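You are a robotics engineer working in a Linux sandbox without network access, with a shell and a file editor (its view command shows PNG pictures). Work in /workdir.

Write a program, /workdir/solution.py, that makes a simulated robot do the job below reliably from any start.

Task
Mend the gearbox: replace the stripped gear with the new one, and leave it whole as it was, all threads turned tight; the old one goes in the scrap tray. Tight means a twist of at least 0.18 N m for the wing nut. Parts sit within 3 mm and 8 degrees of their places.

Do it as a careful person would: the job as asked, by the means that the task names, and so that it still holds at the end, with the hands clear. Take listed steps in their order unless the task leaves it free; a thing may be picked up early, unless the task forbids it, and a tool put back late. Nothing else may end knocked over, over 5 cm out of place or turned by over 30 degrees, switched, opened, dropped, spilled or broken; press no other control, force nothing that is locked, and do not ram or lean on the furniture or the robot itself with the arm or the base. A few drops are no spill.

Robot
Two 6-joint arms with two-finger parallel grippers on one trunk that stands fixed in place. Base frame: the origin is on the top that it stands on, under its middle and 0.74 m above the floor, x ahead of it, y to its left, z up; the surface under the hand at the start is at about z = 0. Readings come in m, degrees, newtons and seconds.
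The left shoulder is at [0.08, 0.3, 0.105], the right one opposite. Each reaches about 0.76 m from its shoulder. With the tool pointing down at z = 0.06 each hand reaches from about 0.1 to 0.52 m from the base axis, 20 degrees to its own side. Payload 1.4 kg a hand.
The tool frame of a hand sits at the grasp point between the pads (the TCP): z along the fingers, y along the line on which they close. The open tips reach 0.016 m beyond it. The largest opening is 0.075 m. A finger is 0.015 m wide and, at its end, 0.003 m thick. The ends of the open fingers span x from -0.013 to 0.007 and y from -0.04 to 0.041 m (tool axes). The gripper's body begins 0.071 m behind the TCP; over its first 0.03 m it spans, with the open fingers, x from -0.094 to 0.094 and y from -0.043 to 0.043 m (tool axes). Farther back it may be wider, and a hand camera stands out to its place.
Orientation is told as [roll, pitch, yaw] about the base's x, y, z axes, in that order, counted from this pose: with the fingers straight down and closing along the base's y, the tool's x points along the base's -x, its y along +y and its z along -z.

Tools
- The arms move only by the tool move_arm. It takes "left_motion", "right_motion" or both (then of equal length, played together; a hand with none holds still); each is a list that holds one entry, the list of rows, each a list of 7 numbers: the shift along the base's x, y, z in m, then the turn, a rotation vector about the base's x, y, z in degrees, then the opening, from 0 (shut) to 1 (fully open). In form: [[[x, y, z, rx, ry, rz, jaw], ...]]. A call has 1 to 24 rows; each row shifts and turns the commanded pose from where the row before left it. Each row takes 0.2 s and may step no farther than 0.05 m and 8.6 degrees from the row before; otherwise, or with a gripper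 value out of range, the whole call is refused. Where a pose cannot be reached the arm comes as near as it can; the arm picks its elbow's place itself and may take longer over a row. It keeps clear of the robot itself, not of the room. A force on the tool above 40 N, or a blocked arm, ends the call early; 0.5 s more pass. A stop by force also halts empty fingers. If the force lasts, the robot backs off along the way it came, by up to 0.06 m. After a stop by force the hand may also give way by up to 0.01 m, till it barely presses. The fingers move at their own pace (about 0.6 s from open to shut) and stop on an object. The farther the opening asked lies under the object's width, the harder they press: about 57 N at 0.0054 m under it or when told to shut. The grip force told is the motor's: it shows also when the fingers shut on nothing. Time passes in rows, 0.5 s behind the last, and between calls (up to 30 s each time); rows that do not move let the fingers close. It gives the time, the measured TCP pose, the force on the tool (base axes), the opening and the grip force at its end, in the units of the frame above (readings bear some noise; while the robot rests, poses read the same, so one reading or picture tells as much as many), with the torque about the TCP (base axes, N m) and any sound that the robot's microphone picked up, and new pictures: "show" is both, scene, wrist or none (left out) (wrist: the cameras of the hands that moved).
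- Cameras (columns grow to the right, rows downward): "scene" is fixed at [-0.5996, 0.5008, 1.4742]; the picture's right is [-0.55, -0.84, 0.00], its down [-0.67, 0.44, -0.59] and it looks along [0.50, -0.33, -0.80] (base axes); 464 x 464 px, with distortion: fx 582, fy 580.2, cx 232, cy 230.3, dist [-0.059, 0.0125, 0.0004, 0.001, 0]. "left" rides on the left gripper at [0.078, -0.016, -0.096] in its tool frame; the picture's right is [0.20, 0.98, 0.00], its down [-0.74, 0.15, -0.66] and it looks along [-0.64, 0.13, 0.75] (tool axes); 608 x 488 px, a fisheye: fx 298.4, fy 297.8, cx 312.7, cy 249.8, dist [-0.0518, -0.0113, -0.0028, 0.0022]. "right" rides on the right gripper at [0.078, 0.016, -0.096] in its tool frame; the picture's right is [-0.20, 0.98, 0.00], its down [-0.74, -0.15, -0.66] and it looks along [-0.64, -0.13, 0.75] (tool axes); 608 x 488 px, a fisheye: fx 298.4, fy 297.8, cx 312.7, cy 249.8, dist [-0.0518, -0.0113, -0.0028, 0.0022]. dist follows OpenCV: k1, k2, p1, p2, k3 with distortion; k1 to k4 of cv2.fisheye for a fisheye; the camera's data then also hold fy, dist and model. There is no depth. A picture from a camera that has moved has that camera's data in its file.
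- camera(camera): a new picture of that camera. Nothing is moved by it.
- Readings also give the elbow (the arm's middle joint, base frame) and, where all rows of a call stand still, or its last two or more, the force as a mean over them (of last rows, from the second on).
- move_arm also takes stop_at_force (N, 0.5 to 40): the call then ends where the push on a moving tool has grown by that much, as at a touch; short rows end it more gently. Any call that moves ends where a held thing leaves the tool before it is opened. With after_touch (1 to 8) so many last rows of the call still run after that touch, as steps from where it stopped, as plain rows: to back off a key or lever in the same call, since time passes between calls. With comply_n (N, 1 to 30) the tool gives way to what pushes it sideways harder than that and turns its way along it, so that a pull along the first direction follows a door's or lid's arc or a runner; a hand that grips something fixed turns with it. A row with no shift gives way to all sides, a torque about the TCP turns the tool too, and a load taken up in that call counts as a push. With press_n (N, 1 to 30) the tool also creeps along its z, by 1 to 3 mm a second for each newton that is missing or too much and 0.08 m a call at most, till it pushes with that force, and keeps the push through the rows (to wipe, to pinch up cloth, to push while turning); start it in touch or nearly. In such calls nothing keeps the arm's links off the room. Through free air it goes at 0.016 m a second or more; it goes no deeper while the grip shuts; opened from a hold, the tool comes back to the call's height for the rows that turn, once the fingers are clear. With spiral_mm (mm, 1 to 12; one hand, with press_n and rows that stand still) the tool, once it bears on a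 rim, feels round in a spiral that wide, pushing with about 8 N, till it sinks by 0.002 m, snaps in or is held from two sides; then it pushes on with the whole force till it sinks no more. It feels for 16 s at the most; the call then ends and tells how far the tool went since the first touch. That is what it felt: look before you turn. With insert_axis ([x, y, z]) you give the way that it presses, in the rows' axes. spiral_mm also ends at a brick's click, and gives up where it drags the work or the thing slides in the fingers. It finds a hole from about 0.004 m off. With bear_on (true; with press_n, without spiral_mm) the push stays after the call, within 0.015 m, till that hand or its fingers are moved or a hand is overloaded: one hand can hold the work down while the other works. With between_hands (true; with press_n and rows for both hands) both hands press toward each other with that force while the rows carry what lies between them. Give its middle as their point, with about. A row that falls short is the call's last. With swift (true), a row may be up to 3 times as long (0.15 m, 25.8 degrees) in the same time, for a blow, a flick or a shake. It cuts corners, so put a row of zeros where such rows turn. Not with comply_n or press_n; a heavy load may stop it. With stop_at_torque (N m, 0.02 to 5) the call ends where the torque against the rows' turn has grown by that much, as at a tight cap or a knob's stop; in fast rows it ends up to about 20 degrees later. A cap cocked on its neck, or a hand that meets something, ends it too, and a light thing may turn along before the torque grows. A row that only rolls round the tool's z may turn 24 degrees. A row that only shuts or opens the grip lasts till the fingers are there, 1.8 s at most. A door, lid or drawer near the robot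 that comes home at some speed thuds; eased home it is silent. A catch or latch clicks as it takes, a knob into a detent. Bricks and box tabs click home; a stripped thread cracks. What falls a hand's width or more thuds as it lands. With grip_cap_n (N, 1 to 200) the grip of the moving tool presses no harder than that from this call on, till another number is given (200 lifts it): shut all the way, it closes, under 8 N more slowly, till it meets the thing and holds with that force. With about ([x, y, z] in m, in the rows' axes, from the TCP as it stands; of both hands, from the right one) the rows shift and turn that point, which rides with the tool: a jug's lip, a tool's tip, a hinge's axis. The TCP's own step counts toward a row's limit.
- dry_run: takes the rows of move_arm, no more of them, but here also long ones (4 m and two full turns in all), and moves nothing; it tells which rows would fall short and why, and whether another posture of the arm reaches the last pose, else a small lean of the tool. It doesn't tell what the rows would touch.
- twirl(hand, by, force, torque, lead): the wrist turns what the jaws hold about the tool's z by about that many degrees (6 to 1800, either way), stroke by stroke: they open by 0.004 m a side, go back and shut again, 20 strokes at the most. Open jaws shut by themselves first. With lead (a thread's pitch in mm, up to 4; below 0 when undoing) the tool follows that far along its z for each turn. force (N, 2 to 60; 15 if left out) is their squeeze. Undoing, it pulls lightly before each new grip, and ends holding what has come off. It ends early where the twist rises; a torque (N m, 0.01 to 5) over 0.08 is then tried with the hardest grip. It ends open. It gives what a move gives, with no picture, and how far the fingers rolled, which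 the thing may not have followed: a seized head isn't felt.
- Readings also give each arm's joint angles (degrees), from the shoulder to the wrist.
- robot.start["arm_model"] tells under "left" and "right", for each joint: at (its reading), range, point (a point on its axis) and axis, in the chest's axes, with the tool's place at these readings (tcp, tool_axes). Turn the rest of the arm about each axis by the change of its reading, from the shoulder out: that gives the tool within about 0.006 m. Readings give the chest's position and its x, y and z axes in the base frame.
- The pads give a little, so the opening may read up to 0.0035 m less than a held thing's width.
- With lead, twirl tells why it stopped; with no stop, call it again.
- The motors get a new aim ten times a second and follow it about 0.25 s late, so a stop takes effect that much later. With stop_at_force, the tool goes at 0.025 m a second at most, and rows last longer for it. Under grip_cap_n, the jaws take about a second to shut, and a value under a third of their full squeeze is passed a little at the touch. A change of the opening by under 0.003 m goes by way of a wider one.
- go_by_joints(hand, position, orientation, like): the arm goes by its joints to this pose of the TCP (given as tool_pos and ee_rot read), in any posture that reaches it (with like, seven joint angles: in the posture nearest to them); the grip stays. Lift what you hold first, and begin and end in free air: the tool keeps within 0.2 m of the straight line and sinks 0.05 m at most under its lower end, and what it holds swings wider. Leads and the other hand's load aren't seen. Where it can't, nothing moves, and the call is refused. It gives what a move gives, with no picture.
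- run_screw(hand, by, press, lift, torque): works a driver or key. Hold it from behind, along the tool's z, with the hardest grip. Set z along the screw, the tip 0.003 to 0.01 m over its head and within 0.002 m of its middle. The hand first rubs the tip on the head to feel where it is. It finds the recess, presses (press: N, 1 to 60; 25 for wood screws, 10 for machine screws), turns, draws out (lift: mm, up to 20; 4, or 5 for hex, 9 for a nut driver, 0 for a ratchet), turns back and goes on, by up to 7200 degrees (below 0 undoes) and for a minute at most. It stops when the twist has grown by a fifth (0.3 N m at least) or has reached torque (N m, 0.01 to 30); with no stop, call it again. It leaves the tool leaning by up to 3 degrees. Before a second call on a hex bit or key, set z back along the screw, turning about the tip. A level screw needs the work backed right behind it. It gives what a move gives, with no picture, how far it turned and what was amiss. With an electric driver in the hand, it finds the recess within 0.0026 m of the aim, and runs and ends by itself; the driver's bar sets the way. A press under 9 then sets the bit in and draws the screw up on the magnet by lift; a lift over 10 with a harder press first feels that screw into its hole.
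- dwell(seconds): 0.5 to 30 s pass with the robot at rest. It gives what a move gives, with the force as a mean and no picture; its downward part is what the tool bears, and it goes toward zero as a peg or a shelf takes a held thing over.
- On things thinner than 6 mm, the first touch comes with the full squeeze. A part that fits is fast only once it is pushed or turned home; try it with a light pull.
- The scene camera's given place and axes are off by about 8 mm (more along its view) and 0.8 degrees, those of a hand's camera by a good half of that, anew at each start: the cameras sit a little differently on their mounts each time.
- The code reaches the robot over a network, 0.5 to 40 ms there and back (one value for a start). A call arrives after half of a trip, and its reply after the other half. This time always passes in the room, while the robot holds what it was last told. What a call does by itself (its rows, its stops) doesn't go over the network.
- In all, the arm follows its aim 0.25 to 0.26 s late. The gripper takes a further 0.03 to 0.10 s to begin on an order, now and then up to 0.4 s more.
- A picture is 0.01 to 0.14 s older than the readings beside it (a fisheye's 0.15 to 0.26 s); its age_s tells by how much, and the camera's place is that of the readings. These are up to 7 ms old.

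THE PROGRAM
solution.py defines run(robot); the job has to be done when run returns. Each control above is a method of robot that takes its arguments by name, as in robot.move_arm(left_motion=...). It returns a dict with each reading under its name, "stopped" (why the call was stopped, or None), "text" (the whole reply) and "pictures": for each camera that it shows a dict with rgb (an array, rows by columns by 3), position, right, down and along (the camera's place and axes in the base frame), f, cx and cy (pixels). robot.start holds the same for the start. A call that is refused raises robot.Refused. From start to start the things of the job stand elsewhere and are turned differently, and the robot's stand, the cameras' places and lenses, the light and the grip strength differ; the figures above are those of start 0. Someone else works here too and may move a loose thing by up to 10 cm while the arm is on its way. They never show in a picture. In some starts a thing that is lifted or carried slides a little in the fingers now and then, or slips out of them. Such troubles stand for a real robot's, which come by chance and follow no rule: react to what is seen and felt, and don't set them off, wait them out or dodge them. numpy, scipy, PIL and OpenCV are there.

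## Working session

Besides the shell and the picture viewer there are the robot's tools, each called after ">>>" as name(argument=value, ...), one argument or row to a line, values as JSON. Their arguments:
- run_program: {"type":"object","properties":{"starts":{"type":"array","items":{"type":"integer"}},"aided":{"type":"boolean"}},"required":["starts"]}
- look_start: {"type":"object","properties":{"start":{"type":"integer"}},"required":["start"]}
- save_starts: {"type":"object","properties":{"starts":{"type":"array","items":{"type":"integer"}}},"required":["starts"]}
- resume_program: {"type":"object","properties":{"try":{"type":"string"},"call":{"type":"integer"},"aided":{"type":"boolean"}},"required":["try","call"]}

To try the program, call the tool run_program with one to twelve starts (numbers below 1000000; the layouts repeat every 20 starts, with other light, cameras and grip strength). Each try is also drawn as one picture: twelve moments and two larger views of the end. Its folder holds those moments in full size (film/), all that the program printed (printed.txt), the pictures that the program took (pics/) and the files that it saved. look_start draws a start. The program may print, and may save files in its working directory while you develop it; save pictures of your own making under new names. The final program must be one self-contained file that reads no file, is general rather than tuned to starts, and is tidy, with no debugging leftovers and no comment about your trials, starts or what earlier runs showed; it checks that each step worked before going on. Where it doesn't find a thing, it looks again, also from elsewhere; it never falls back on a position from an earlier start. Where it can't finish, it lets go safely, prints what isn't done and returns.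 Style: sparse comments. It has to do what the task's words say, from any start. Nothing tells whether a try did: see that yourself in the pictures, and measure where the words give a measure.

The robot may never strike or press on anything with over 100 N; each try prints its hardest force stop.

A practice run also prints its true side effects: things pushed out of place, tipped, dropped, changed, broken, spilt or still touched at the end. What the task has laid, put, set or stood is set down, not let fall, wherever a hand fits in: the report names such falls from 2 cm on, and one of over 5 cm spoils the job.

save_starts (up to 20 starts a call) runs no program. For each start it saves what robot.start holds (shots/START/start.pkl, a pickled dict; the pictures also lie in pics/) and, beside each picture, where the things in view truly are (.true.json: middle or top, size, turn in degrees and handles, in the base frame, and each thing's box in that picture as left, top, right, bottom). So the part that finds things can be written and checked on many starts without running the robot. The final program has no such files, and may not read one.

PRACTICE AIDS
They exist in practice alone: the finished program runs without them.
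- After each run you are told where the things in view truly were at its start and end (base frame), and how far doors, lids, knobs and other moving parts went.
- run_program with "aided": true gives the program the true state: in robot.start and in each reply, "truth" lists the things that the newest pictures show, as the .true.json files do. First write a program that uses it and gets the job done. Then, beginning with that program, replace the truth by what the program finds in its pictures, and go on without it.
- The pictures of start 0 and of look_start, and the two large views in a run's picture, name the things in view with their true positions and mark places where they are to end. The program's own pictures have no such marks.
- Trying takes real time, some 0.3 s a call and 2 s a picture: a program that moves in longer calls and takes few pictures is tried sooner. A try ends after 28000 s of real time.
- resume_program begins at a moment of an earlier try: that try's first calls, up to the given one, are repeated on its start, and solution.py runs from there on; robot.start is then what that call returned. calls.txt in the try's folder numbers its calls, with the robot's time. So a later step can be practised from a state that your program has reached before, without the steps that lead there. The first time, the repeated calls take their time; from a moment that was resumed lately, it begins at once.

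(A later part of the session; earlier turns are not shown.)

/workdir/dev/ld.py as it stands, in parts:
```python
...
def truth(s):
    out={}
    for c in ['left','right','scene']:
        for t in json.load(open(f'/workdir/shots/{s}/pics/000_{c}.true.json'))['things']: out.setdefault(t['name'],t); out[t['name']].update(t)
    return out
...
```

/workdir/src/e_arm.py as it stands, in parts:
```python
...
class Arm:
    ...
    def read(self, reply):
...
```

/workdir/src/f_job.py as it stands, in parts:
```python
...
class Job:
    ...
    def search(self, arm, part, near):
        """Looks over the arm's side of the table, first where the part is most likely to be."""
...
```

```bash
cd /workdir; cat src/b_see.py src/c_shapes.py
```

```text
# ---------------------------------------------------------------- pictures

class View:
    """A picture with its lens; T is the camera's pose in the world once that is known."""

    def __init__(self, data):
        self.rgb = np.ascontiguousarray(data['rgb'])
        R = Rotation.from_matrix(np.array([data['right'], data['down'], data['along']], float).T).as_matrix()
        self.T = frame(R, data['position'])
        self.f = np.array([data['f'], data.get('fy', data['f'])])
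        self.c = np.array([data['cx'], data['cy']], float)
        self.k = np.r_[data.get('dist', []), np.zeros(5)]
        self.fisheye = data.get('model') == 'fisheye'
        h, w = self.rgb.shape[:2]
        self.blind, self.busy = np.ones((h, w), np.uint8), None
        self.blind[4:-4, 4:-4] = 0
        if self.fisheye:
            v, u = np.mgrid[:h, :w]
            self.blind[np.hypot(u - w / 2, v - h / 2) > w / 2 - 14] = 1
        self.smooth = cv2.GaussianBlur(self.rgb.astype(np.float32), (0, 0), .6)
        self.tones = self.smooth @ np.array([[1 / 3, .5, .7], [1 / 3, .5, -.7], [1 / 3, -1, 0]], np.float32)

    def pixels(self, X):
        """Pixels of points given in the camera's frame."""
        k = self.k
        if self.fisheye:
            r = np.hypot(X[..., 0], X[..., 1]) + 1e-12
            t = np.minimum(np.arctan2(r, X[..., 2]), 1.5)
            t2 = t * t
            m = X[..., :2] * (t * (1 + t2 * (k[0] + t2 * (k[1] + t2 * (k[2] + t2 * k[3])))) / r)[..., None]
        else:
            z = np.maximum(X[..., 2], 1e-3)
            x, y = X[..., 0] / z, X[..., 1] / z
            r2 = np.minimum(x * x + y * y, 1.5)
            g = 1 + r2 * (k[0] + r2 * (k[1] + r2 * k[4]))
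            m = np.stack([x * g + 2 * k[2] * x * y + k[3] * (r2 + 2 * x * x),
                          y * g + k[2] * (r2 + 2 * y * y) + 2 * k[3] * x * y], -1)
        return m * self.f + self.c

    def project(self, X):
        return self.pixels(apply(inv(self.T), X))

    def sample(self, image, uv):
        flat = uv.reshape(-1, 2).astype(np.float32)
        rows = np.resize(flat, (len(flat) // 1024 + 1, 1024, 2))
        out = cv2.remap(image, rows, None, cv2.INTER_LINEAR, borderMode=cv2.BORDER_REPLICATE)
        return out.reshape(-1, *image.shape[2:])[:len(flat)].reshape(*uv.shape[:-1], *image.shape[2:])

    def shows(self, uv):
        h, w = self.blind.shape
        return self.blind[np.clip(uv[..., 1], 0, h - 1).astype(int), np.clip(uv[..., 0], 0, w - 1).astype(int)] == 0

    def block(self, X, grow=3):
        """Blinds the picture behind the convex body with these corners, given in the camera's frame."""
        t = np.linspace(0, .5, 5)[:, None, None, None]
        hull = cv2.convexHull(self.pixels(X[:, None] * t + X[None] * (1 - t)).reshape(-1, 2).round().astype(np.int32))
        cv2.fillConvexPoly(self.blind, hull, 1)
        cv2.polylines(self.blind, [hull], True, 1, 2 * grow)


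def segment(a, b, step=.001, sense=None):
    a, b = np.array(a, float), np.array(b, float)
    n = max(6, int(norm(b - a) / step))
    return a + (b - a) * (np.arange(n)[:, None] + .5) / n, np.tile((b - a) / norm(b - a), (n, 1)), sense


def outline(corners, step=.001, sense=None):
    return [segment(a, b, step, sense) for a, b in zip(corners, np.roll(corners, -1, 0))]


def circle(r, z, at=(0, 0), step=.0008, sense=None, arc=(0, 360)):
    a = np.linspace(*arc, max(16, int((arc[1] - arc[0]) * DEG * r / step)), endpoint=False) * DEG
    return np.c_[at[0] + r * np.cos(a), at[1] + r * np.sin(a), z + 0 * a], np.c_[-np.sin(a), np.cos(a), 0 * a], sense


def moved(curves, T):
    return [(apply(T, X), D @ T[:3, :3].T, sense) for X, D, sense in curves]


class Drum:
    """A cylinder or cone about the z axis of frame T."""

    def __init__(self, r, z0, z1, T=np.eye(4), top=None):
        self.r0, self.r1, self.z0, self.z1, self.T = r, r if top is None else top, z0, z1, T

    def radius(self, z):
        return self.r0 + (self.r1 - self.r0) * (z - self.z0) / (self.z1 - self.z0)

    def hides(self, eye, X, margin):
        o = apply(inv(self.T), eye)
        d = apply(inv(self.T), X) - o
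        dz = np.where(np.abs(d[:, 2]) < 1e-9, 1e-9, d[:, 2])
        a, b = (self.z0 - margin - o[2]) / dz, (self.z1 + margin - o[2]) / dz
        lo, hi = np.maximum(np.minimum(a, b), 0), np.minimum(np.maximum(a, b), 1)
        P = o + d * np.clip(-(d[:, :2] @ o[:2]) / ((d[:, :2] ** 2).sum(1) + 1e-12), lo, hi)[:, None]
        return (lo < hi) & (np.hypot(P[:, 0], P[:, 1]) < self.radius(np.clip(P[:, 2], self.z0, self.z1)) + margin)

    def sides(self, eye, step=.001, sense=None):
        o = apply(inv(self.T), eye)
        ratio = self.radius(o[2]) / np.hypot(o[0], o[1])
        out = []
        for s in (1, -1) if abs(ratio) < .98 else ():
            a = np.arctan2(o[1], o[0]) + s * np.arccos(ratio)
            ends = [[r * np.cos(a), r * np.sin(a), z] for r, z in ((self.r0, self.z0), (self.r1, self.z1))]
            out.append(segment(*ends[::s], step, sense))
        return moved(out, self.T)


class Block:
    """The convex hull of some corners."""

    def __init__(self, corners):
        self.faces = ConvexHull(corners).equations

    def hides(self, eye, X, margin):
        normals = self.faces[:, :3]
        rate = (X - eye) @ normals.T
        rate = np.where(np.abs(rate) < 1e-12, 1e-12, rate)
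        t = (margin - normals @ eye - self.faces[:, 3]) / rate
        return np.maximum(np.where(rate < 0, t, 0).max(1), 0) < np.minimum(np.where(rate > 0, t, 1).min(1), 1)


class Placed:
    """A shape at pose T."""

    def __init__(self, shape, T):
        self.shape, self.T = shape, T

    def curves(self, eye):
        return moved(self.shape.curves(apply(inv(self.T), eye)), self.T)

    def hides(self, eye, X, margin):
        eye, X = apply(inv(self.T), eye), apply(inv(self.T), X)
        return np.any([solid.hides(eye, X, margin) for solid in self.shape.solids], 0)


def corners(xs, ys, zs):
    return np.array([[x, y, z] for x in xs for y in ys for z in zs], float)


class Edges:
    """The steps in the picture across the edges of a shape that stands at pose C in the camera's frame."""
    POOL = 5

    def __init__(self, view, shape, C, reach, others=()):
        curves = shape.curves(inv(C)[:3, 3])
        X, D = np.vstack([c[0] for c in curves]), np.vstack([c[1] for c in curves])
        curve = np.concatenate([np.full(len(c[0]), i) for i, c in enumerate(curves)])
        Xc = apply(C, X)
        uv = view.pixels(Xc)
        ok = view.shows(uv)
        for solid, margin in [(Placed(shape, C), -.0003), *((other, .0005) for other in others)]:
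            ok[ok] = ~solid.hides(np.zeros(3), Xc[ok], margin)
        run = np.cumsum(np.r_[True, (curve[1:] != curve[:-1]) | (ok[1:] != ok[:-1])])[ok]
        X, D, Xc, uv, curve = X[ok], D[ok], Xc[ok], uv[ok], curve[ok]
        half = self.POOL // 2
        keep = np.arange(half, len(X) - half)
        keep = keep[run[keep - half] == run[keep + half]][::half]
        self.count = len(keep)
        if not self.count:
            return
        along = view.pixels(apply(C, X + D * 1e-4)) - uv
        normal = np.c_[along[:, 1], -along[:, 0]] / (np.linalg.norm(along, axis=1)[:, None] + 1e-12)
        ds = .5 if reach < 7 else 1.
        s = np.arange(-reach - 2, reach + 2.1, ds)
        tones = uniform_filter1d(view.sample(view.tones, uv[:, None] + s[:, None] * normal[:, None]), self.POOL, 0)[keep]
        slope = gaussian_filter1d(tones, .7 / ds, axis=1, order=1, mode='nearest') / ds
        step = np.linalg.norm(slope, axis=2)
        self.X, self.uv, self.normal, self.curve = X[keep], uv[keep], normal[keep], curve[keep]
        for i, (_, _, sense) in enumerate(curves):
            if sense is not None:
                step[self.curve == i] = np.maximum(slope[self.curve == i] @ np.float32(sense), 0)
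        a, b, c = step[:, :-2], step[:, 1:-1], step[:, 2:]
        self.offset = s[1:-1] + ds * np.clip(.5 * (a - c) / np.minimum(a - 2 * b + c, -1e-9), -.5, .5)
        peak = np.where((b > a) & (b >= c) & (np.abs(s[1:-1]) <= reach), b, 0) / (tones[:, 1:-1, 0] + 25)
        self.merit = peak ** 2 / (peak ** 2 + .02 ** 2) * np.sqrt(peak / (peak.max(1, keepdims=True) + 1e-9))
        rate = np.stack([((view.pixels(Xc[keep] + e * 1e-5) - self.uv) * self.normal).sum(1) for e in C[:3, :3].T], 1)
        self.J = np.c_[rate, np.cross(self.X, rate)] / 1e-5

    def match(self, x, sigma):
        merit = self.merit / (1 + ((self.offset - (self.J @ x)[:, None]) / sigma) ** 2) ** 2
        best = np.arange(self.count), merit.argmax(1)
        return self.offset[best], merit[best]


class Fit:
    """Pulls a shape onto the picture's edges. In the camera's frame, C0 and cov tell where it is expected
    and others are what may hide it."""

    def __init__(self, view, shape, C0, cov, others=(), sigmas=(4, 2, 1.2, 1.2), start=None):
        prior = np.linalg.inv(cov)
        self.C, self.score, self.count, self.cov = C0 if start is None else start, 0., 0, cov
        for sigma in sigmas:
            edges = self.edges = Edges(view, shape, self.C, int(2 * sigma + 2), others)
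            if edges.count < 6:
                self.score = 0.
                return
            x, x0 = np.zeros(6), log(inv(C0) @ self.C)
            for _ in range(6):
                offset, weight = edges.match(x, sigma)
                weight = weight * .3 / max(1, sigma / 2) ** 2
                self.info = edges.J.T @ (edges.J * weight[:, None])
                x = np.linalg.solve(self.info + prior, edges.J.T @ (weight * offset) - prior @ x0)
            self.C = self.C @ exp(x)
            self.merit = edges.match(x, 1.2)[1]
            self.score, self.count = self.merit.mean(), edges.count
        self.cov = np.linalg.inv(self.info + prior)


# ---------------------------------------------------------------- shapes

class Fingers:
    """The fingers in the tool's frame; a point is (x, distance outward from the pad, z)."""
    TIP, HEEL = (.0068, .0002, .016), (-.0061, -.0003, .0145)
    FRONT = [(.0068, .0028, .016), (.007, .0076, -.0115), (.007, .0208, -.0431)]
    ROOT = (-.0527, .0024, -.0378)
    solids = []

    def __init__(self, width):
        self.width = width

    def points(self, side, *points):
        return np.array([[x, side * (self.width / 2 + t), z] for x, t, z in points])

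    def curves(self, eye):
        out = []
        for s in (1, -1):
            line = [self.TIP, *self.FRONT]
            if s * eye[1] < self.width / 2 - .004:
                line = [self.ROOT, self.HEEL, *line]
            P = self.points(s, *line)
            out += [segment(*(a, b)[::s], .001, (1, 0, 0)) for a, b in zip(P, P[1:])]
        return out

    def bodies(self):
        out = [corners((-.075, -.004), (-.056, .056), (-.1, -.06))]
        for s in (1, -1):
            tip, kink, knuckle = self.FRONT
            waist = [kink, (.007, 0, -.0115), (-.029, 0, -.0115), (-.029, .005, -.0115)]
            out.append(self.points(s, self.TIP, self.HEEL, tip, *waist))
            out.append(self.points(s, *waist, knuckle, self.ROOT, (.007, .004, -.043), (-.053, .02, -.04),
                                   (.005, .027, -.055), (-.015, .003, -.07), (-.015, .022, -.065)))
        return out


def mount(side):
    s, z = (1, -.0953) if side == 'left' else (-1, -.0962)
    axes = [[.2034 * s, .9791, -.0006 * s], [-.739, .1533 * s, -.656], [-.6425, .1335 * s, .7546]]
    return frame(Rotation.from_matrix(np.transpose(axes)).as_matrix(), [.0783, -.0164 * s, z])


PAD = np.array([-.001, 0, .009])
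LYING = np.array([[0, 1, 0], [0, 0, 1], [1, 0, 0.]])
PLATE = (-.0848, .1147), (-.2, .1152)
PLATE_TOP = .0106
STUDS = [(0, .073), (0, -.073)]


SHAFT_TOP, STUD_TOP = .1212, .07
DARKER, REDDER, BLUER = np.array([-1, 0, 0]), np.array([0, 0, 1.3]), np.array([0, -1.3, 0])


class Shaft:
    solids = [Drum(.0084, .03, SHAFT_TOP - .002), *[Drum(.003, .055, STUD_TOP, place(*at)) for at in STUDS]]


class Gearbox:
    """The housing on its plate, with the parts that sit on it."""

    def __init__(self, parts=()):
        self.parts = [Placed(part, part.seat) for part in parts]
        self.covered = any(isinstance(part, Cover) for part in parts)
        self.housing = Drum(.0602, PLATE_TOP, .05)
        self.motor = Drum(.0351, -.185, -.088, frame(LYING, (.0705, 0, .0466)))
        self.solids = [self.housing, *Shaft.solids, self.motor, Drum(.039, -.088, -.075, self.motor.T),
                       Drum(.015, -.075, .06, frame(LYING, (.068, 0, .04))), Drum(.061, .05, .056),
                       Block(corners((-.012, .012), (-.085, .085), (PLATE_TOP, .055))), *self.parts]

    def curves(self, eye):
        (x0, x1), (y0, y1) = PLATE
        rim = np.array([(x0, y0), (x1, y0), (x1, y1), (x0, y1)])
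        out = []
        for a, b in zip(rim, np.roll(rim, -1, 0)):
            z = .0066 if np.array([b[1] - a[1], a[0] - b[0]]) @ (eye[:2] - a) > 0 else PLATE_TOP
            out.append(segment([*a, z], [*b, z], .002, -BLUER))
        out += [circle(.0602, PLATE_TOP, step=.0019), *self.housing.sides(eye, .0015), *self.motor.sides(eye, .002),
                *moved([circle(.0351, -.185, step=.0022)], self.motor.T),
                *outline(corners((.06, .0808), (-.1681, -.1071), [.0832])[[0, 2, 3, 1]], .0014),
                *Shaft.solids[0].sides(eye), circle(.0063, SHAFT_TOP, step=.0005)]
        if not self.covered:
            out += [circle(r, .056, step=.0014) for r in (.061, .054)]
            out += [circle(.0115, .056, at, .0007) for at in STUDS]
        return out + [curve for part in self.parts if part.shape.landmark for curve in part.curves(eye)]


class Part:
    """A loose part: its frame lies at the middle of its underside, and it looks the same after a turn of period.

    It is held with the fingertips at height tip, where the fingers read width.
    """
    period, landmark, weight = 0., True, 0.

    def __init__(self, name, seat):
        self.name, self.seat, self.pose = name, seat, seat

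    def grasp(self, yaw, tilt):
        """The tool's pose in the part's frame."""
        height = self.tip + .007 * np.cos(tilt) + .0078 * np.sin(tilt)
        return hand([0, 0, height], yaw, tilt) @ frame(p=-PAD)


class Cap(Part):
    height, radius, tip, width, opening = .032, .0135, .006, .0254, .05
    solids = [Drum(.0135, 0, .032)]

    def curves(self, eye):
        return [circle(.0135, .032, step=.0007), circle(.0135, .0013, step=.0007, sense=BLUER),
                *self.solids[0].sides(eye, .0008, BLUER)]


class Nut(Part):
    height, radius, tip, width, opening = .02, .019, .0025, .0139, .036
    period, landmark = np.pi, False
    WING = [(.007, .0115), (.011, .02), (.0172, .02), (.0188, .0147), (.0139, .0052), (.008, .003)]
    solids = [Drum(.0079, 0, .0107), Block([[x, y, z] for y, z in WING for x in (-.0018, .0018)]),
              Block([[x, -y, z] for y, z in WING for x in (-.0018, .0018)])]

    def curves(self, eye):
        out = [circle(.0032, .0107, step=.0003, sense=DARKER), circle(.0081, .0107, step=.0005),
               circle(.0077, 0, step=.0005), *self.solids[0].sides(eye, .0005)]
        for x, s in grid((-.0018, .0018), (-1, 1)):
            P = [[x, s * y, z] for y, z in self.WING]
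            out += [segment(a, b, .0005) for a, b in zip(P, P[1:])]
        return out


class Cover(Part):
    height, radius, tip, width, opening = .0312, .085, .013, .0505, .072
    period, weight = np.pi, 1.5
    solids = [Drum(.0254, .008, .0312), Drum(.0604, 0, .008), *[Drum(.012, 0, .0077, place(*at)) for at in STUDS]]

    def curves(self, eye):
        out = [circle(.0254, .0312), circle(.00925, .0312, step=.0006), circle(.0254, .0082), *self.solids[0].sides(eye)]
        for turn, at in zip((0, 180), STUDS):
            out += [circle(.0604, .008, step=.0013, arc=(turn - 78, turn + 78)),
                    circle(.0121, .008, at, .0007, arc=(turn - 25, turn + 205)), circle(.0036, .008, at, .0005)]
        return out


class Bearing(Part):
    height, radius, tip, width, opening = .012, .02, .002, .0383, .06
    solids = [Drum(.02, 0, .012)]

    def curves(self, eye):
        return [circle(.0174, .0124, step=.0006, sense=REDDER), circle(.0115, .0124, step=.0006, sense=-REDDER),
                circle(.02, .0013), *self.solids[0].sides(eye, .0006)]


class Gear(Part):
    height, radius, tip, width, opening = .036, .05, .02, .0376, .056
    period, weight = np.pi / 3, 5.
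    solids = [Drum(.019, .014, .0355), Drum(.048, 0, .014)]

    def curves(self, eye):
        bore = [[.013 * np.cos(a), .013 * np.sin(a), .036] for a in np.arange(6) * self.period]
        return [circle(.0341, .016, step=.001, sense=DARKER), circle(.0495, .016, step=.00155), circle(.019, .0357),
                circle(.019, .014), *self.solids[0].sides(eye, .0008), *outline(bore, .0005, DARKER)]
```

```bash
cd /workdir; cat src/d_find.py; cat dev/build.py; cat exp/full.py; ls dev exp; cat dev/ld.py; cat dev/lg.sh
```

```text
# ---------------------------------------------------------------- finding things

def yellowness(view):
    """How much more yellow than the table each pixel is; blue is below zero."""
    s = cv2.GaussianBlur(view.smooth, (0, 0), 1) + 8
    tint = np.log(s[..., :2].min(2) / s[..., 2])
    uv = view.project(grid(np.arange(-.2, .2, .01), np.arange(-.5, .5, .01), [0]))
    tint -= np.percentile(view.sample(tint, uv[view.shows(uv)]), 30)
    return np.where(view.blind, 0, np.clip(tint, -.45, .45)).astype(np.float32)


def match_gearbox(view, tint, poses):
    """Picks, of poses in the camera's frame, the one that best shows the yellowish plate and the blue cap."""
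    (x0, x1), (y0, y1) = PLATE
    P = grid(np.arange(x0 - .0325, x1 + .04, .022), np.arange(y0 - .0325, y1 + .04, .022), [PLATE_TOP])
    inside = (P[:, 0] > x0) & (P[:, 0] < x1) & (P[:, 1] > y0) & (P[:, 1] < y1)
    covered = np.hypot(P[:, 0], P[:, 1]) < .07
    covered |= inside & (P[:, 0] > .03) & (P[:, 1] < .06)
    weight = np.where(inside, 1 / (inside & ~covered).sum(), -1 / (~inside).sum())[~covered]
    P = np.vstack([P[~covered], corners((-.005, .005), (-.005, .005), (.102, .116))])
    weight = np.r_[weight, np.full(8, -.04)]
    scores = np.concatenate([view.sample(tint, view.pixels(P @ C[:, :3, :3].transpose(0, 2, 1) + C[:, None, :3, 3])) @ weight
                             for C in np.array_split(poses, len(poses) // 1000 + 1)])
    return poses[scores.argmax()], scores.max()


def places(*axes):
    x, y, yaw = grid(*axes).T
    T = np.tile(np.eye(4), (len(x), 1, 1))
    T[:, 0, 0] = T[:, 1, 1] = np.cos(yaw)
    T[:, 1, 0], T[:, 0, 1], T[:, 0, 3], T[:, 1, 3] = np.sin(yaw), -np.sin(yaw), x, y
    return T


def find_gearbox(view, shape):
    """The gearbox's pose in the base frame, from the scene camera."""
    to_camera = inv(view.T)
    view.T = place(-.3) @ view.T
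    tint = yellowness(view)
    C, _ = match_gearbox(view, tint, to_camera @ places(np.arange(.12, .55, .02), span(.3, .02), span(np.pi, 12 * DEG)))
    C, score = match_gearbox(view, tint, C @ places(span(.02, .005), span(.02, .005), span(10 * DEG, 2 * DEG)))
    fit = Fit(view, shape, C, spread([.01, .01, .001], [.05, .05, 3]), sigmas=(3, 2, 1.2))
    view.T = inv(fit.C)
    G = inv(to_camera) @ fit.C
    return place(G[0, 3], G[1, 3], 0, yaw_of(G)) if score > .15 else None


def edge_field(view, blur):
    """Each pixel's edge strength, as a complex number whose angle is twice that of the edge."""
    tones = cv2.GaussianBlur(view.tones, (0, 0), .8)
    g = (cv2.Sobel(tones, -1, 1, 0) + 1j * cv2.Sobel(tones, -1, 0, 1)) / (8 * (tones[..., :1] + 25))
    field = (g ** 2).sum(2) / ((np.abs(g) ** 2).sum(2) + .025 ** 2) * (view.blind == 0)
    return cv2.GaussianBlur(np.dstack([field.real, field.imag]).astype(np.float32), (0, 0), blur)


def match_edges(view, shape, poses, step, count):
    """Rates world poses, about step apart, by how well the picture has edges where the shape's would be."""
    middle = poses[len(poses) // 2, :3, 3]
    field = edge_field(view, max(.5, .4 * step * view.f[0] / norm(middle - view.T[:3, 3])))
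    turns, which = np.unique(poses[:, :3, :3].round(4), axis=0, return_inverse=True)
    scores, to_camera = np.zeros(len(poses)), inv(view.T)
    for i, R in enumerate(turns):
        eye = R.T @ (view.T[:3, 3] - middle)
        X, D = (np.vstack(column) for column in list(zip(*shape.curves(eye)))[:2])
        seen = np.flatnonzero(~Placed(shape, np.eye(4)).hides(eye, X, -.0003))
        seen = seen[np.linspace(0, len(seen) - 1, count).astype(int)]
        these = which.ravel() == i
        P = apply(to_camera, X[seen] @ R.T + poses[these, None, :3, 3]).astype(np.float32)
        uv = view.pixels(P)
        along = (view.pixels(P + D[seen] @ (to_camera[:3, :3] @ R).T * .001) - uv) @ [1, 1j]
        expected = -(along / np.abs(along)) ** 2
        scores[these] = ((view.sample(field, uv) @ [1, -1j]) * (expected - expected.mean(1, keepdims=True))).real.mean(1)
    return scores


def on_bench(poses):
    """Sets these poses down on the table or the plate."""
    (x0, x1), (y0, y1) = PLATE
    x, y = poses[..., 0, 3], poses[..., 1, 3]
    poses[..., 2, 3] += PLATE_TOP * ((x > x0) & (x < x1) & (y > y0) & (y < y1))
    return poses


def find_part(view, part, near, reach, others=()):
    """The best fit of an upright part that stands within reach of a point."""
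    step = max(.002, part.radius / 14)
    yaws = np.arange(0, part.period, 15 * DEG) if isinstance(part, Nut) else [0]
    poses = on_bench(places(near[0] + span(reach, step), near[1] + span(reach, step), yaws))
    scores, fits = match_edges(view, part, poses, step, 90), []
    for _ in range(2 if reach < .03 else 10):
        x, y = poses[scores.argmax(), :2, 3]
        scores[np.hypot(poses[:, 0, 3] - x, poses[:, 1, 3] - y) < .007] = -1
        close = on_bench(places(x + span(step, step / 2), y + span(step, step / 2), np.arange(0, part.period + 1e-6, 5 * DEG)))
        C = inv(view.T) @ close[match_edges(view, part, close, step / 2, 250).argmax()]
        fits.append(Fit(view, part, C, spread([.004, .004, .003], [.7, .7, 6 if part.period else .01]), others, (3, 2, 1.2, 1.2)))
    return max(fits, key=lambda fit: fit.score * min(1, fit.count / 60))


def find_turn(view, nut):
    """How a wing nut is turned on its stud."""
    poses = nut.seat @ places(span(.002, .001), span(.002, .001), np.arange(0, np.pi, 5 * DEG))
    return yaw_of(poses[match_edges(view, nut, poses, .001, 250).argmax()])


def find_tray(view, near, reach):
    """Where the picture shows a red square of the tray's size, and how clearly."""
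    s = view.smooth + 8
    red = np.where(view.blind, 0, np.where(s[..., 0] > 1.7 * s[..., 1:].max(2), 1, -1)).astype(np.float32)
    P = grid(span(.105, .015), span(.105, .015), [.015])
    inside = np.abs(P[:, :2]).max(1) < .08
    weight = np.where(inside, .7 / inside.sum(), -.3 / (~inside).sum())
    for reach, step in ((reach, .02), (.02, .004)):
        poses = places(near[0] + span(reach, step), near[1] + span(reach, step), np.arange(0, 90, 15) * DEG)
        scores = view.sample(red, view.project(P @ poses[:, :3, :3].transpose(0, 2, 1) + poses[:, None, :3, 3])) @ weight
        near = poses[scores.argmax(), :2, 3]
    return near, scores.max()


def clutter(view, spot, radius):
    """The strongest edge on a round patch of the table, or None where too little of the patch shows."""
    P = grid(span(radius, .003), span(radius, .003), [0])
    uv = view.project(P[np.hypot(P[:, 0], P[:, 1]) <= radius] + [*spot, 0])
    if view.shows(uv).mean() < .7:
        return None
    if view.busy is None:
        view.busy = np.linalg.norm(edge_field(view, 1.5), axis=2) * (cv2.dilate(view.blind, np.ones((11, 11))) == 0)
    return np.percentile(view.sample(view.busy, uv), 99)


# build.py main.py [markfile]  -> dev solution ;  build.py final
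import sys,glob,base64,zlib,re
src=''.join(open(f).read() for f in sorted(glob.glob('/workdir/src/[a-z]_*.py')))
if sys.argv[1]=='final':
    src=''.join(l for l in src.splitlines(True) if not l.rstrip().endswith('# dev')).rstrip()+'\n'
    out=sys.argv[2] if len(sys.argv)>2 else '/workdir/solution.py'
    open(out,'w').write(src); sys.exit()
src+=open('/workdir/dev/hooks.py').read()
if len(sys.argv)>2:
    n=int(sys.argv[2][:-4].split('_')[-1]); print('call',n)
    src+=f'_N0={n}\n_STATE={base64.b64encode(zlib.compress(open(sys.argv[2],"rb").read()))!r}\n'
src+=open(sys.argv[1]).read()+'''
def run(robot):
    robot = Log(robot)
    try: main(robot)
    except Exception: dev_note(_tb.format_exc()); print(_tb.format_exc()[-600:])
    finally: dev_save()
'''
compile(src,'s','exec'); open('/workdir/solution.py','w').write(src)
def main(robot):
    if '_STATE' in globals(): J=dev_load(robot)
    else:
        J=Job(robot); J.begin(); J.stage=0; dev_mark('s0',J)
    try:
        for k,(name,part,leave) in list(enumerate(J.steps()))[J.stage:globals().get('UNTIL',99)]:
            dev_note('STEP',k,name,_D.get('time'))
            J.handle(part,leave); J.stage=k+1; dev_mark(f's{k+1}',J)
        for A in J.arms.values(): J.withdraw(A)
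    except Trouble:
        for A in J.arms.values(): A.snap()
        dev_mark('fail',J); raise
dev:
ba.py
ba1.pkl
ba2.pkl
ba2.py
build.py
cam.py
dl.py
fing.pkl
fing.py
fit.py
gb.py
hooks.py
kin.py
ld.py
lg.sh
lib0.py
lib1.py
mont.py

exp:
e1.py
e10.py
e11.py
e12.py
e13.py
e14.py
e2.py
e3.py
e4.py
e5.py
e6.py
e7.py
e8.py
e9.py
full.py
lib2.py
import sys,json,glob,pickle,os,time
for _f in sorted(glob.glob('/workdir/src/[a-e]_*.py')): exec(compile(open(_f).read(),_f,'exec'))
np.set_printoptions(precision=4,suppress=True,linewidth=200)
def loadpic(f):
    d=json.load(open(f[:-4]+'.json')); d['rgb']=cv2.imread(f)[:,:,::-1].copy(); return d
def shot(s): return pickle.load(open(f'/workdir/shots/{s}/start.pkl','rb'))
def truth(s):
    out={}
    for c in ['left','right','scene']:
        for t in json.load(open(f'/workdir/shots/{s}/pics/000_{c}.true.json'))['things']: out.setdefault(t['name'],t); out[t['name']].update(t)
    return out
def draw(view,fits=(),sc=2,blind=False,flip=True,crop=None,shapes=(),gam=1):
    rgb=view.rgb if gam==1 else (255*(view.rgb/255.)**gam).astype(np.uint8)
    im=cv2.resize(rgb[:,:,::-1],None,fx=sc,fy=sc,interpolation=cv2.INTER_CUBIC)
    if blind:
        c,_=cv2.findContours(cv2.resize(view.blind,None,fx=sc,fy=sc,interpolation=cv2.INTER_NEAREST),cv2.RETR_LIST,cv2.CHAIN_APPROX_NONE); cv2.drawContours(im,c,-1,(255,255,0),1)
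    for F in fits:
        if F is None or not F.count or not F.edges.count: continue
        e=F.edges
        for u,w in zip(view.pixels(apply(F.C,e.X)),F.merit):
            p=(u+.5)*sc-.5; cv2.circle(im,tuple((p*8).astype(int)),8,(0,255,0) if w>.3 else (0,0,255),-1,cv2.LINE_AA,3)
    for X in shapes:
        for u in view.project(X):
            p=(u+.5)*sc-.5; cv2.circle(im,tuple((p*8).astype(int)),6,(255,0,255),-1,cv2.LINE_AA,3)
    if crop is not None:
        (u,v),h=crop; im=cv2.getRectSubPix(im,(int(2*h*sc),int(2*h*sc)),(float((u+.5)*sc-.5),float((v+.5)*sc-.5)))
    return np.ascontiguousarray(im[::-1,::-1]) if flip and view.fisheye else im
def sheet(ims,cols,out='/tmp/m.png',names=None):
    h=max(i.shape[0] for i in ims); w=max(i.shape[1] for i in ims); rows=(len(ims)+cols-1)//cols
    M=np.zeros((rows*h,cols*w,3),np.uint8)
    for k,i in enumerate(ims):
        i=i.copy()
        if names: cv2.putText(i,str(names[k]),(3,14),0,.5,(0,255,255),1)
        M[k//cols*h:k//cols*h+i.shape[0],k%cols*w:k%cols*w+i.shape[1]]=i
    cv2.imwrite(out,M)
def dev_note(*a): pass
def dev_view(*a): pass
def dev_fit(*a): pass
def lastrun(k=-1): return sorted(glob.glob('/workdir/runs/*'),key=os.path.getmtime)[k]
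class Run:
    def __init__(s,run):
        s.dir=run if run.startswith('/') else '/workdir/runs/'+run.replace('runs/',''); d=pickle.load(open(s.dir+'/log.pkl','rb')); s.log=d['log']; s.views=d['views']
        fs={c:sorted(glob.glob(f'{s.dir}/pics/*_{c}.png'),key=lambda f:int(os.path.basename(f).split('_')[0])) for c in ['left','right','scene']}
        for c in fs:
            vs=[v for v in s.views if v['side']==c]
            for v,f in zip(vs[::-1],fs[c][::-1]): v['file']=f
    def view(s,i):
        d=s.views[i]; v=View(loadpic(d['file'])); v.T=d['T']; v.d=d
        if d['side']!='scene':
            for b in Fingers(d['width']).bodies(): v.block(apply(inv(d['mount']),b))
        return v
    def draw(s,i,sc=1,fits=True,at=None,h=120,gam=1,shapes=()):
        v=s.view(i); im=draw(v,(),sc,flip=False,gam=gam,shapes=shapes)
        for f in v.d['fits'] if fits else []:
            for u,w in zip(f['uv'],f['merit']):
                p=(u+.5)*sc-.5; cv2.circle(im,tuple((p*8).astype(int)),7,((0,255,0) if f['name']=='box' else (255,255,0)) if w>.3 else (0,0,255),-1,cv2.LINE_AA,3)
        if at is not None:
            u=v.project(np.array(at,float)) if len(at)==3 else at; im=cv2.getRectSubPix(im,(int(2*h*sc),int(2*h*sc)),(float((u[0]+.5)*sc-.5),float((u[1]+.5)*sc-.5)))
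        return np.ascontiguousarray(im[::-1,::-1]) if v.fisheye else im
    def show(s,ids=None,cols=3,**kw):
        ids=range(len(s.views)) if ids is None else ids; sheet([s.draw(i,**kw) for i in ids],cols,names=[f"{i} n{s.views[i]['n']} "+' '.join(f"{f['name']} {f['score']:.2f}" for f in s.views[i]['fits']) for i in ids])
#!/bin/bash
# lg.sh run [from to] : condensed log
f=/workdir/runs/$1/dev.txt
if [ -z "$2" ]; then grep -v " view \| move \| settle \| fit box\| fit held\|^ \|MARK\|^[0-9]* dip\|UNDO\| RUN \|TIGHT" $f | sed 's/| left_joint.*stops so/| stops so/;s/| right_joint.*stops so/| stops so/' | cut -c1-${W:-170}
else awk -v a=$2 -v b=$3 '$1>=a && $1<=b && $2!="view"' $f | cut -c1-${W:-170}; fi
```

```bash
cd /workdir; cat dev/hooks.py; cat exp/e14.py; python - <<'E'
import pickle,re
d=pickle.load(open('runs/020_start4/dry.pkl','rb'))
print(len(d))
for k,poses,text in d[:2]:
    print(k,len(poses)); print(text[:1500])
E
```

```text
import pickle as _pk, time as _tm, base64 as _b64, zlib as _zl, traceback as _tb
np.set_printoptions(precision=4, suppress=True, linewidth=220)
_D = dict(log=[], views=[], fits=[], n=0, f=open('dev.txt', 'w'), t0=_tm.time())
class Log:
    def __init__(s, robot):
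        s._r = robot; s.start = robot.start; s.Refused = robot.Refused
        _D['log'].append(('start', {}, s._strip(robot.start)))
    def _strip(s, r):
        r = dict(r); r['pictures'] = {c: {k: v for k, v in p.items() if k != 'rgb'} for c, p in r.get('pictures', {}).items()}
        return r
    def __getattr__(s, name):
        if name.startswith('__'): raise AttributeError(name)
        def f(**kw):
            r = getattr(s._r, name)(**kw); _D['log'].append((name, kw, s._strip(r))); _D['n'] += 1
            if r.get('truth'): _D['truth'] = r['truth']
            if 'time_s' in r: _D['time'] = r['time_s']
            return r
        return f
def dev_note(*a):
    print(_D['n'], *a, file=_D['f'], flush=True)
def dev_view(arm, view):
    view.id = len(_D['views'])
    _D['views'].append(dict(n=_D['n'], side=arm.side if arm else 'scene', T=view.T.copy(), mount=arm and arm.mount, width=arm and arm.width, q=arm and arm.q, lag=arm and arm.lag, truth=_D.get('truth'), fits=[], view=view))
    dev_note('view', view.id, arm.side if arm else 'scene')
def dev_fit(name, view, fit, d=None):
    dev_note('fit', name, round(fit.score, 2), fit.count, '' if d is None else np.r_[(apply(d, [0, 0, .09]) - [0, 0, .09]) * 1000, np.degrees(log(d)[3:])].round(2))
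    if hasattr(view, 'id') and fit.count and fit.edges.count:
        _D['views'][view.id]['fits'].append(dict(name=name, C=fit.C, score=fit.score, uv=view.pixels(apply(fit.C, fit.edges.X)).astype(np.float32), merit=fit.merit.astype(np.float32)))
    dev_flush(2)
def dev_flush(keep=0):
    for v in _D['views'][:len(_D['views']) - keep]:
        if 'view' in v: v['T'] = v.pop('view').T
def dev_save():
    dev_flush()
    _pk.dump(dict(log=_D['log'], views=_D['views']), open('log.pkl', 'wb'))
    dev_note('real', round(_tm.time() - _D['t0']), 'sim', _D.get('time'))
class _P(_pk.Pickler):
    def persistent_id(s, o):
        if isinstance(o, Log): return 'robot'
        if isinstance(o, type) and o.__name__ in globals() and globals()[o.__name__] is o and o.__module__ == Log.__module__: return o.__name__
def dev_mark(name, state):
    _P(open(f'mark_{name}_{_D["n"]}.pkl', 'wb')).dump(state); dev_note('MARK', name)
def dev_load(robot):
    import io
    class U(_pk.Unpickler):
        def persistent_load(s, k): return robot if k == 'robot' else globals()[k]
    _D['n'] = _N0
    return U(io.BytesIO(_zl.decompress(_b64.b64decode(_STATE)))).load()
def tr(name): 
    return [(t['centre'],t['yaw'],t['tilt']) for t in _D.get('truth',[]) if t['name']==name]
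def brief(r, side):
    other = 'right' if side == 'left' else 'left'
    return ' | '.join(l for l in r['text'].splitlines() if not l.startswith((other + '_', 'chest', side + '_elbow')))
def main(robot):
    A=Arm(robot,'left',np.eye(4)); out=[]
    def probe(poses,key):
        rows=[]; last=A.reading
        for T in poses:
            rows.append([*(T-last)[:3,3].tolist(),*np.degrees(rotvec(T[:3,:3]@last[:3,:3].T)).tolist(),.7]); last=T
        r=robot.dry_run(left_motion=[rows]); out.append((key,poses,r['text'])); return r
    for z in (.012,.04,.1,.16):
        for tilt in (0,12,25):
            for spin in (0,30,-30,60,-60,90,-90):
                r=probe([A.facing(A.polar(r,0,z),tilt*DEG,spin*DEG) for r in np.arange(.28,.075,-.01)],(z,tilt,spin,0))
    dev_note({k:v for k,v in r.items() if k!='pictures'})
    for b in (-60,-75,-90,-105):
        for z,tilt in ((.012,0),(.15,8)):
            for spin in (0,45,-45):
                probe([A.facing(A.polar(r,b*DEG,z),tilt*DEG,spin*DEG) for r in np.arange(.2,.37,.01)],(z,tilt,spin,b))
    _pk.dump(out,open('dry.pkl','wb'))
108
(0.012, 0, 0, 0) 21
left hand would fall short: row 13, 14, 15, 16, 17, 18, 19, 20, 21 (row 13: the arm would meet the robot's body; short by 0.006 m and 0.0 degrees; no clear posture reaches the last pose from here)
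(0.012, 0, 30, 0) 21
left hand would fall short: row 19, 20, 21 (row 19: the arm would meet the robot's body; short by 0.011 m and 0.0 degrees; no clear posture reaches the last pose from here; it does with the tool turned by [4.0, 14.0, 0.0] degrees about the base axes)
```

View /workdir/start0/pics/000_scene.png

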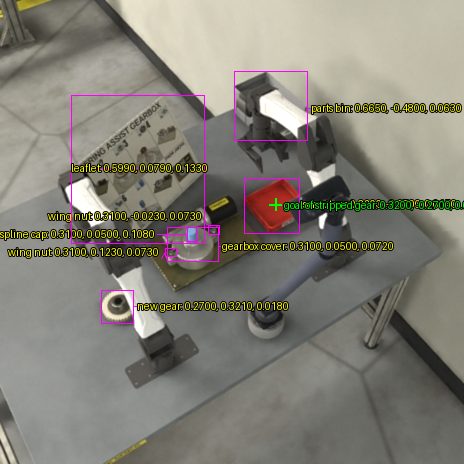

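```bash
cd /workdir; python - <<'E'
import pickle,re,numpy as np
d=pickle.load(open('runs/020_start4/dry.pkl','rb'))
from collections import defaultdict
tab=defaultdict(list)
for k,poses,text in d:
    m=re.search(r'fall short: row ([\d, ]+) \(row \d+: ([^;]*)',text)
    rs=np.arange(.28,.075,-.01) if k[3]==0 else np.arange(.2,.37,.01)
    if m:
        rows=[int(x) for x in m.group(1).replace(' ','').split(',') if x]
        s=f"{rs[rows[0]-1]:.2f}-{rs[rows[-1]-1]:.2f}{'B' if 'body' in m.group(2) else '('+m.group(2)[:14]+')'}"
    else: s='ok'
    tab[(k[0],k[1],k[3])].append(f'{k[2]}:{s}')
for k,v in tab.items(): print(k,' '.join(v))
E
python - <<'E'
exec(open('/workdir/dev/ld.py').read())
for s in range(20):
    t=truth(s); g=t['gearbox cover']
    print(s, {k:(np.round(v['centre'] if 'centre' in v else v.get('top'),3).tolist()[:2], v.get('yaw')) for k,v in t.items() if k in('gearbox cover','new gear','scrap tray','leaflet','parts bin')})
E
```

```text
(0.012, 0, 0) 0:0.16-0.08B 30:0.10-0.08B -30:0.15-0.08B 60:0.11-0.08B -60:0.11-0.08B 90:0.12-0.08B -90:0.12-0.08B
(0.012, 12, 0) 0:0.18-0.08B 30:0.11-0.08B -30:0.16-0.08B 60:0.12-0.08B -60:0.11-0.08B 90:0.12-0.08B -90:0.12-0.08B
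(0.012, 25, 0) 0:0.19-0.08B 30:0.11-0.08B -30:0.16-0.08B 60:0.12-0.08B -60:0.12-0.08B 90:0.12-0.08B -90:0.12-0.08B
(0.04, 0, 0) 0:0.15-0.08B 30:0.08-0.08B -30:0.14-0.08B 60:0.11-0.08B -60:0.11-0.08B 90:0.12-0.08B -90:0.12-0.08B
(0.04, 12, 0) 0:0.18-0.08B 30:0.09-0.08B -30:0.16-0.08B 60:0.12-0.08B -60:0.12-0.08B 90:0.13-0.08B -90:0.13-0.08B
(0.04, 25, 0) 0:0.20-0.08B 30:0.11-0.08B -30:0.17-0.08B 60:0.13-0.08B -60:0.13-0.08B 90:0.12-0.08B -90:0.12-0.08B
(0.1, 0, 0) 0:0.10-0.08B 30:0.08-0.08B -30:0.08-0.08B 60:0.10-0.08B -60:0.10-0.08B 90:0.11-0.08B -90:0.10-0.08B
(0.1, 12, 0) 0:0.12-0.08B 30:0.08-0.08B -30:0.11-0.08B 60:0.10-0.08B -60:0.10-0.08B 90:0.11-0.08B -90:0.11-0.08B
(0.1, 25, 0) 0:0.17-0.08B 30:0.08-0.08B -30:0.13-0.08B 60:0.11-0.08B -60:0.11-0.08B 90:0.11-0.08B -90:0.11-0.08B
(0.16, 0, 0) 0:0.11-0.08(joint 4 at its) 30:0.12-0.08(joint 4 at its) -30:0.12-0.08(joint 4 at its) 60:0.13-0.08(joint 4 at its) -60:0.13-0.08(joint 4 at its) 90:0.15-0.08(joint 4 at its) -90:0.15-0.08(joint 4 at its)
(0.16, 12, 0) 0:0.08-0.08(joint 4 at its) 30:0.08-0.08(joint 4 at its) -30:0.08-0.08(joint 4 at its) 60:0.11-0.08(joint 4 at its) -60:0.11-0.08(joint 4 at its) 90:0.16-0.08(joint 4 at its) -90:0.16-0.08(joint 4 at its)
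(0.16, 25, 0) 0:ok 30:0.08-0.08(joint 4 at its) -30:0.08-0.08(joint 4 at its) 60:0.12-0.08(joint 4 at its) -60:0.12-0.08(joint 4 at its) 90:0.21-0.08(joint 4 at its) -90:0.21-0.08(joint 4 at its)
(0.012, 0, -60) 0:ok 45:ok -45:ok
(0.15, 8, -60) 0:ok 45:ok -45:ok
(0.012, 0, -75) 0:ok 45:ok -45:0.24-0.36B
(0.15, 8, -75) 0:ok 45:ok -45:ok
(0.012, 0, -90) 0:0.20-0.36B 45:0.22-0.36B -45:0.20-0.36B
(0.15, 8, -90) 0:ok 45:0.35-0.36B -45:0.26-0.36B
(0.012, 0, -105) 0:0.20-0.36B 45:0.20-0.36B -45:0.20-0.36B
(0.15, 8, -105) 0:0.22-0.36B 45:0.23-0.36B -45:0.20-0.36B
0 {'new gear': ([0.27, 0.321], 151.0), 'gearbox cover': ([0.31, 0.05], -90.0), 'scrap tray': ([0.32, -0.27], -90.0), 'leaflet': ([0.599, 0.079], -70.0), 'parts bin': ([0.665, -0.48], -88.0)}
1 {'new gear': ([0.367, 0.334], 166.0), 'gearbox cover': ([0.31, 0.1], -90.0), 'scrap tray': ([0.32, -0.22], -90.0), 'leaflet': ([0.651, 0.2], -82.0), 'parts bin': ([0.665, -0.43], -88.0)}
2 {'new gear': ([0.371, 0.293], 7.0), 'gearbox cover': ([0.31, 0.1], -90.0), 'scrap tray': ([0.32, -0.22], -90.0), 'parts bin': ([0.665, -0.43], -88.0), 'leaflet': ([0.617, 0.052], -98.0)}
3 {'new gear': ([0.197, 0.381], 158.0), 'gearbox cover': ([0.36, 0.1], -90.0), 'scrap tray': ([0.37, -0.22], -90.0), 'parts bin': ([0.715, -0.43], -88.0), 'leaflet': ([0.668, -0.025], -94.0)}
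4 {'new gear': ([0.166, 0.222], 91.0), 'gearbox cover': ([0.31, -0.05], -90.0), 'scrap tray': ([0.32, -0.37], -90.0), 'leaflet': ([0.564, -0.121], -86.0), 'parts bin': ([0.665, -0.58], -88.0)}
5 {'new gear': ([0.248, 0.303], -165.0), 'gearbox cover': ([0.26, 0.1], -90.0), 'scrap tray': ([0.27, -0.22], -90.0), 'leaflet': ([0.57, 0.202], -85.0), 'parts bin': ([0.615, -0.43], -88.0)}
6 {'new gear': ([0.265, 0.279], -6.0), 'gearbox cover': ([0.26, 0.0], -90.0), 'scrap tray': ([0.27, -0.32], -90.0), 'leaflet': ([0.554, -0.058], -87.0), 'parts bin': ([0.615, -0.53], -88.0)}
7 {'new gear': ([0.305, 0.205], -171.0), 'gearbox cover': ([0.31, 0.0], -90.0), 'scrap tray': ([0.32, -0.32], -90.0), 'leaflet': ([0.596, -0.135], -83.0), 'parts bin': ([0.665, -0.53], -88.0)}
8 {'new gear': ([0.437, 0.369], 110.0), 'gearbox cover': ([0.36, 0.1], -90.0), 'scrap tray': ([0.37, -0.22], -90.0), 'leaflet': ([0.685, 0.073], -84.0), 'parts bin': ([0.715, -0.43], -88.0)}
9 {'new gear': ([0.263, 0.416], 9.0), 'gearbox cover': ([0.36, 0.1], -90.0), 'scrap tray': ([0.37, -0.22], -90.0), 'parts bin': ([0.715, -0.43], -88.0), 'leaflet': ([0.659, -0.029], -79.0)}
10 {'new gear': ([0.26, 0.182], 27.0), 'gearbox cover': ([0.31, -0.05], -90.0), 'scrap tray': ([0.32, -0.37], -90.0), 'leaflet': ([0.631, -0.196], -102.0), 'parts bin': ([0.665, -0.58], -88.0)}
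11 {'new gear': ([0.313, 0.246], 108.0), 'gearbox cover': ([0.31, -0.05], -90.0), 'scrap tray': ([0.32, -0.37], -90.0), 'leaflet': ([0.605, -0.002], -80.0), 'parts bin': ([0.665, -0.58], -88.0)}
12 {'new gear': ([0.376, 0.345], 30.0), 'gearbox cover': ([0.31, 0.1], -90.0), 'scrap tray': ([0.32, -0.22], -90.0), 'parts bin': ([0.665, -0.43], -88.0), 'leaflet': ([0.563, -0.007], -96.0)}
13 {'new gear': ([0.364, 0.242], -126.0), 'gearbox cover': ([0.31, 0.0], -90.0), 'scrap tray': ([0.32, -0.32], -90.0), 'leaflet': ([0.61, -0.101], -83.0), 'parts bin': ([0.665, -0.53], -88.0)}
14 {'new gear': ([0.271, 0.335], -62.0), 'gearbox cover': ([0.26, 0.1], -90.0), 'scrap tray': ([0.27, -0.22], -90.0), 'parts bin': ([0.615, -0.43], -88.0), 'leaflet': ([0.598, 0.065], -81.0)}
15 {'new gear': ([0.287, 0.319], 177.0), 'gearbox cover': ([0.36, 0.1], -90.0), 'scrap tray': ([0.37, -0.22], -90.0), 'parts bin': ([0.715, -0.43], -88.0), 'leaflet': ([0.684, 0.042], -78.0)}
16 {'new gear': ([0.369, 0.275], -149.0), 'gearbox cover': ([0.31, 0.05], -90.0), 'scrap tray': ([0.32, -0.27], -90.0), 'leaflet': ([0.604, 0.031], -92.0), 'parts bin': ([0.665, -0.48], -88.0)}
17 {'new gear': ([0.279, 0.184], -111.0), 'gearbox cover': ([0.26, 0.0], -90.0), 'scrap tray': ([0.27, -0.32], -90.0), 'leaflet': ([0.565, 0.012], -94.0), 'parts bin': ([0.615, -0.53], -88.0)}
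18 {'new gear': ([0.231, 0.348], 31.0), 'gearbox cover': ([0.26, 0.1], -90.0), 'scrap tray': ([0.27, -0.22], -90.0), 'parts bin': ([0.615, -0.43], -88.0), 'leaflet': ([0.557, 0.041], -87.0)}
19 {'new gear': ([0.245, 0.218], 155.0), 'gearbox cover': ([0.31, 0.05], -90.0), 'scrap tray': ([0.32, -0.27], -90.0), 'leaflet': ([0.635, -0.076], -82.0), 'parts bin': ([0.665, -0.48], -88.0)}
```

```bash
cd /workdir; ls runs; grep UNDO runs/017_start8/dev.txt | cut -c1-130 | head -30; cat exp/e13.py | head -50
```

```text
002_start1
003_start16
004_start16
004_start2
004_start4
004_start7
005_start13
005_start16
005_start19
005_start2
005_start5
005_start8
006_start2
007_start2
008_start2
009_start2
010_start0
010_start1
010_start3
010_start4
011_start2
012_start2
013_start2
014_start2
015_start2
016_start2
017_start0
017_start17
017_start4
017_start8
018_start0
019_start8
020_start4
58 UNDO 0 0.0146 0.3 [2.3, 0.2, -1.5] [([0.36, 0.173, 0.073], 65.0, 0), ([0.36, 0.027, 0.073], -90.0, 0)]
63 UNDO 1 0.0142 0.9 [2.7, -0.1, -2.2] [([0.36, 0.173, 0.074], -96.0, 0), ([0.36, 0.027, 0.073], -90.0, 0)]
68 UNDO 2 0.0142 0.6 [3.0, -0.3, -0.9] [([0.36, 0.173, 0.074], 83.0, 0), ([0.36, 0.027, 0.073], -90.0, 0)]
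72 UNDO 3 0.0142 0.9 [2.8, -1.1, -1.2] [([0.36, 0.173, 0.075], -96.0, 0), ([0.36, 0.027, 0.073], -90.0, 0)]
77 UNDO 4 0.0142 0.8 [3.0, -0.6, -0.5] [([0.36, 0.173, 0.075], 83.0, 0), ([0.36, 0.027, 0.073], -90.0, 0)]
81 UNDO 5 0.0142 0.2 [4.0, -1.1, -0.6] [([0.36, 0.173, 0.076], -96.0, 0), ([0.36, 0.027, 0.073], -90.0, 0)]
86 UNDO 6 0.0142 1.0 [5.0, -0.7, -0.4] [([0.36, 0.173, 0.076], 84.0, 0), ([0.36, 0.027, 0.073], -90.0, 0)]
90 UNDO 7 0.014 0.6 [2.3, -1.4, -0.2] [([0.36, 0.173, 0.077], -97.0, 0), ([0.36, 0.027, 0.073], -90.0, 0)]
94 UNDO 8 0.014 0.5 [4.4, -0.7, -0.1] [([0.36, 0.173, 0.077], 83.0, 0), ([0.36, 0.027, 0.073], -90.0, 0)]
99 UNDO 9 0.0142 0.4 [3.2, -1.1, 0.1] [([0.36, 0.173, 0.078], -96.0, 0), ([0.36, 0.027, 0.073], -90.0, 0)]
103 UNDO 10 0.014 0.8 [3.4, -1.1, 0.1] [([0.36, 0.173, 0.078], 84.0, 0), ([0.36, 0.027, 0.073], -90.0, 0)]
108 UNDO 11 0.0142 6.1 [4.3, -2.0, 1.6] [([0.361, 0.173, 0.085], -95.0, 1), ([0.36, 0.027, 0.073], -90.0, 0)]
125 UNDO 0 0.0146 0.2 [4.1, -2.5, 0.4] [([0.293, 0.256, 0.01], -172.0, 0), ([0.36, 0.027, 0.073], 46.0, 0)]
129 UNDO 1 0.0146 0.9 [3.6, -2.0, -0.2] [([0.293, 0.256, 0.01], -172.0, 0), ([0.36, 0.027, 0.074], -135.0, 0)]
133 UNDO 2 0.0146 0.8 [4.2, -2.9, -0.6] [([0.293, 0.256, 0.01], -172.0, 0), ([0.36, 0.027, 0.074], 44.0, 0)]
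137 UNDO 3 0.0146 0.8 [4.2, -2.8, -0.4] [([0.293, 0.256, 0.01], -172.0, 0), ([0.36, 0.027, 0.075], -137.0, 0)]
141 UNDO 4 0.0146 0.6 [4.5, -2.3, -0.8] [([0.293, 0.256, 0.01], -172.0, 0), ([0.36, 0.027, 0.075], 41.0, 0)]
147 UNDO 5 0.0146 1.0 [4.4, -3.5, -0.8] [([0.293, 0.256, 0.01], -172.0, 0), ([0.36, 0.027, 0.076], -140.0, 0)]
151 UNDO 6 0.0146 0.8 [4.0, -3.2, -0.3] [([0.293, 0.256, 0.01], -172.0, 0), ([0.36, 0.027, 0.076], 37.0, 0)]
155 UNDO 7 0.0145 0.9 [3.9, -3.8, 0.0] [([0.293, 0.256, 0.01], -172.0, 0), ([0.36, 0.027, 0.077], -146.0, 0)]
159 UNDO 8 0.0142 0.8 [4.0, -1.9, -0.6] [([0.293, 0.256, 0.01], -172.0, 0), ([0.36, 0.027, 0.077], 31.0, 0)]
163 UNDO 9 0.0142 0.8 [4.1, -3.2, -1.2] [([0.293, 0.256, 0.01], -172.0, 0), ([0.36, 0.027, 0.078], -152.0, 0)]
167 UNDO 10 0.014 1.0 [4.5, -2.9, 0.3] [([0.293, 0.256, 0.01], -172.0, 0), ([0.36, 0.027, 0.078], 28.0, 0)]
171 UNDO 11 0.0142 6.8 [5.0, -4.7, 1.2] [([0.293, 0.256, 0.01], -172.0, 0), ([0.361, 0.026, 0.085], -151.0, 1)]
def show(J,A,name):
    dev_note(name,A.reply['time_s'],'xyz',(A.tool[:3,3]*1e3).round(1),'head',round(heading(A.tool)/DEG,1),'lag',np.degrees(A.q_aim-A.q).round(2),'w',A.width,A.reply[A.side+'_grasp_force'],A.reply[A.side+'_force'],A.reply[A.side+'_moment'],A.reply.get('heard',''),A.reply['stopped'],tr('wing nut')[:1])
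def main(robot):
    J=dev_load(robot); A=J.arms['left']; nut=J.nuts[0]; J.fetch(A,nut)
    toward = A.bearing(nut.seat[:3, 3])
    J.go(A, A.leaning(J.over_seat(A, toward, STUD_TOP + .015))); J.look(A)
    A.move(J.over_seat(A, toward, STUD_TOP + .008), step=.006); J.look(A)
    A.dip(J.over_seat(A, toward, STUD_TOP), .004, .005, .0008); show(J,A,'dip'); dev_mark('dip',J)
    for k in range(4): A.send([],3); show(J,A,'wait')
    J.look(A)
    for a in (20,40,60,80,100,60,20,-20,-60,-90):
        J.swing(A,nut,a*DEG,STUD_TOP-.002,step=8,press=3,free=False); show(J,A,f'swing{a}'); A.snap()
    A.move(raised(A.tool,.007),step=.003,free=False); show(J,A,'pull')
```

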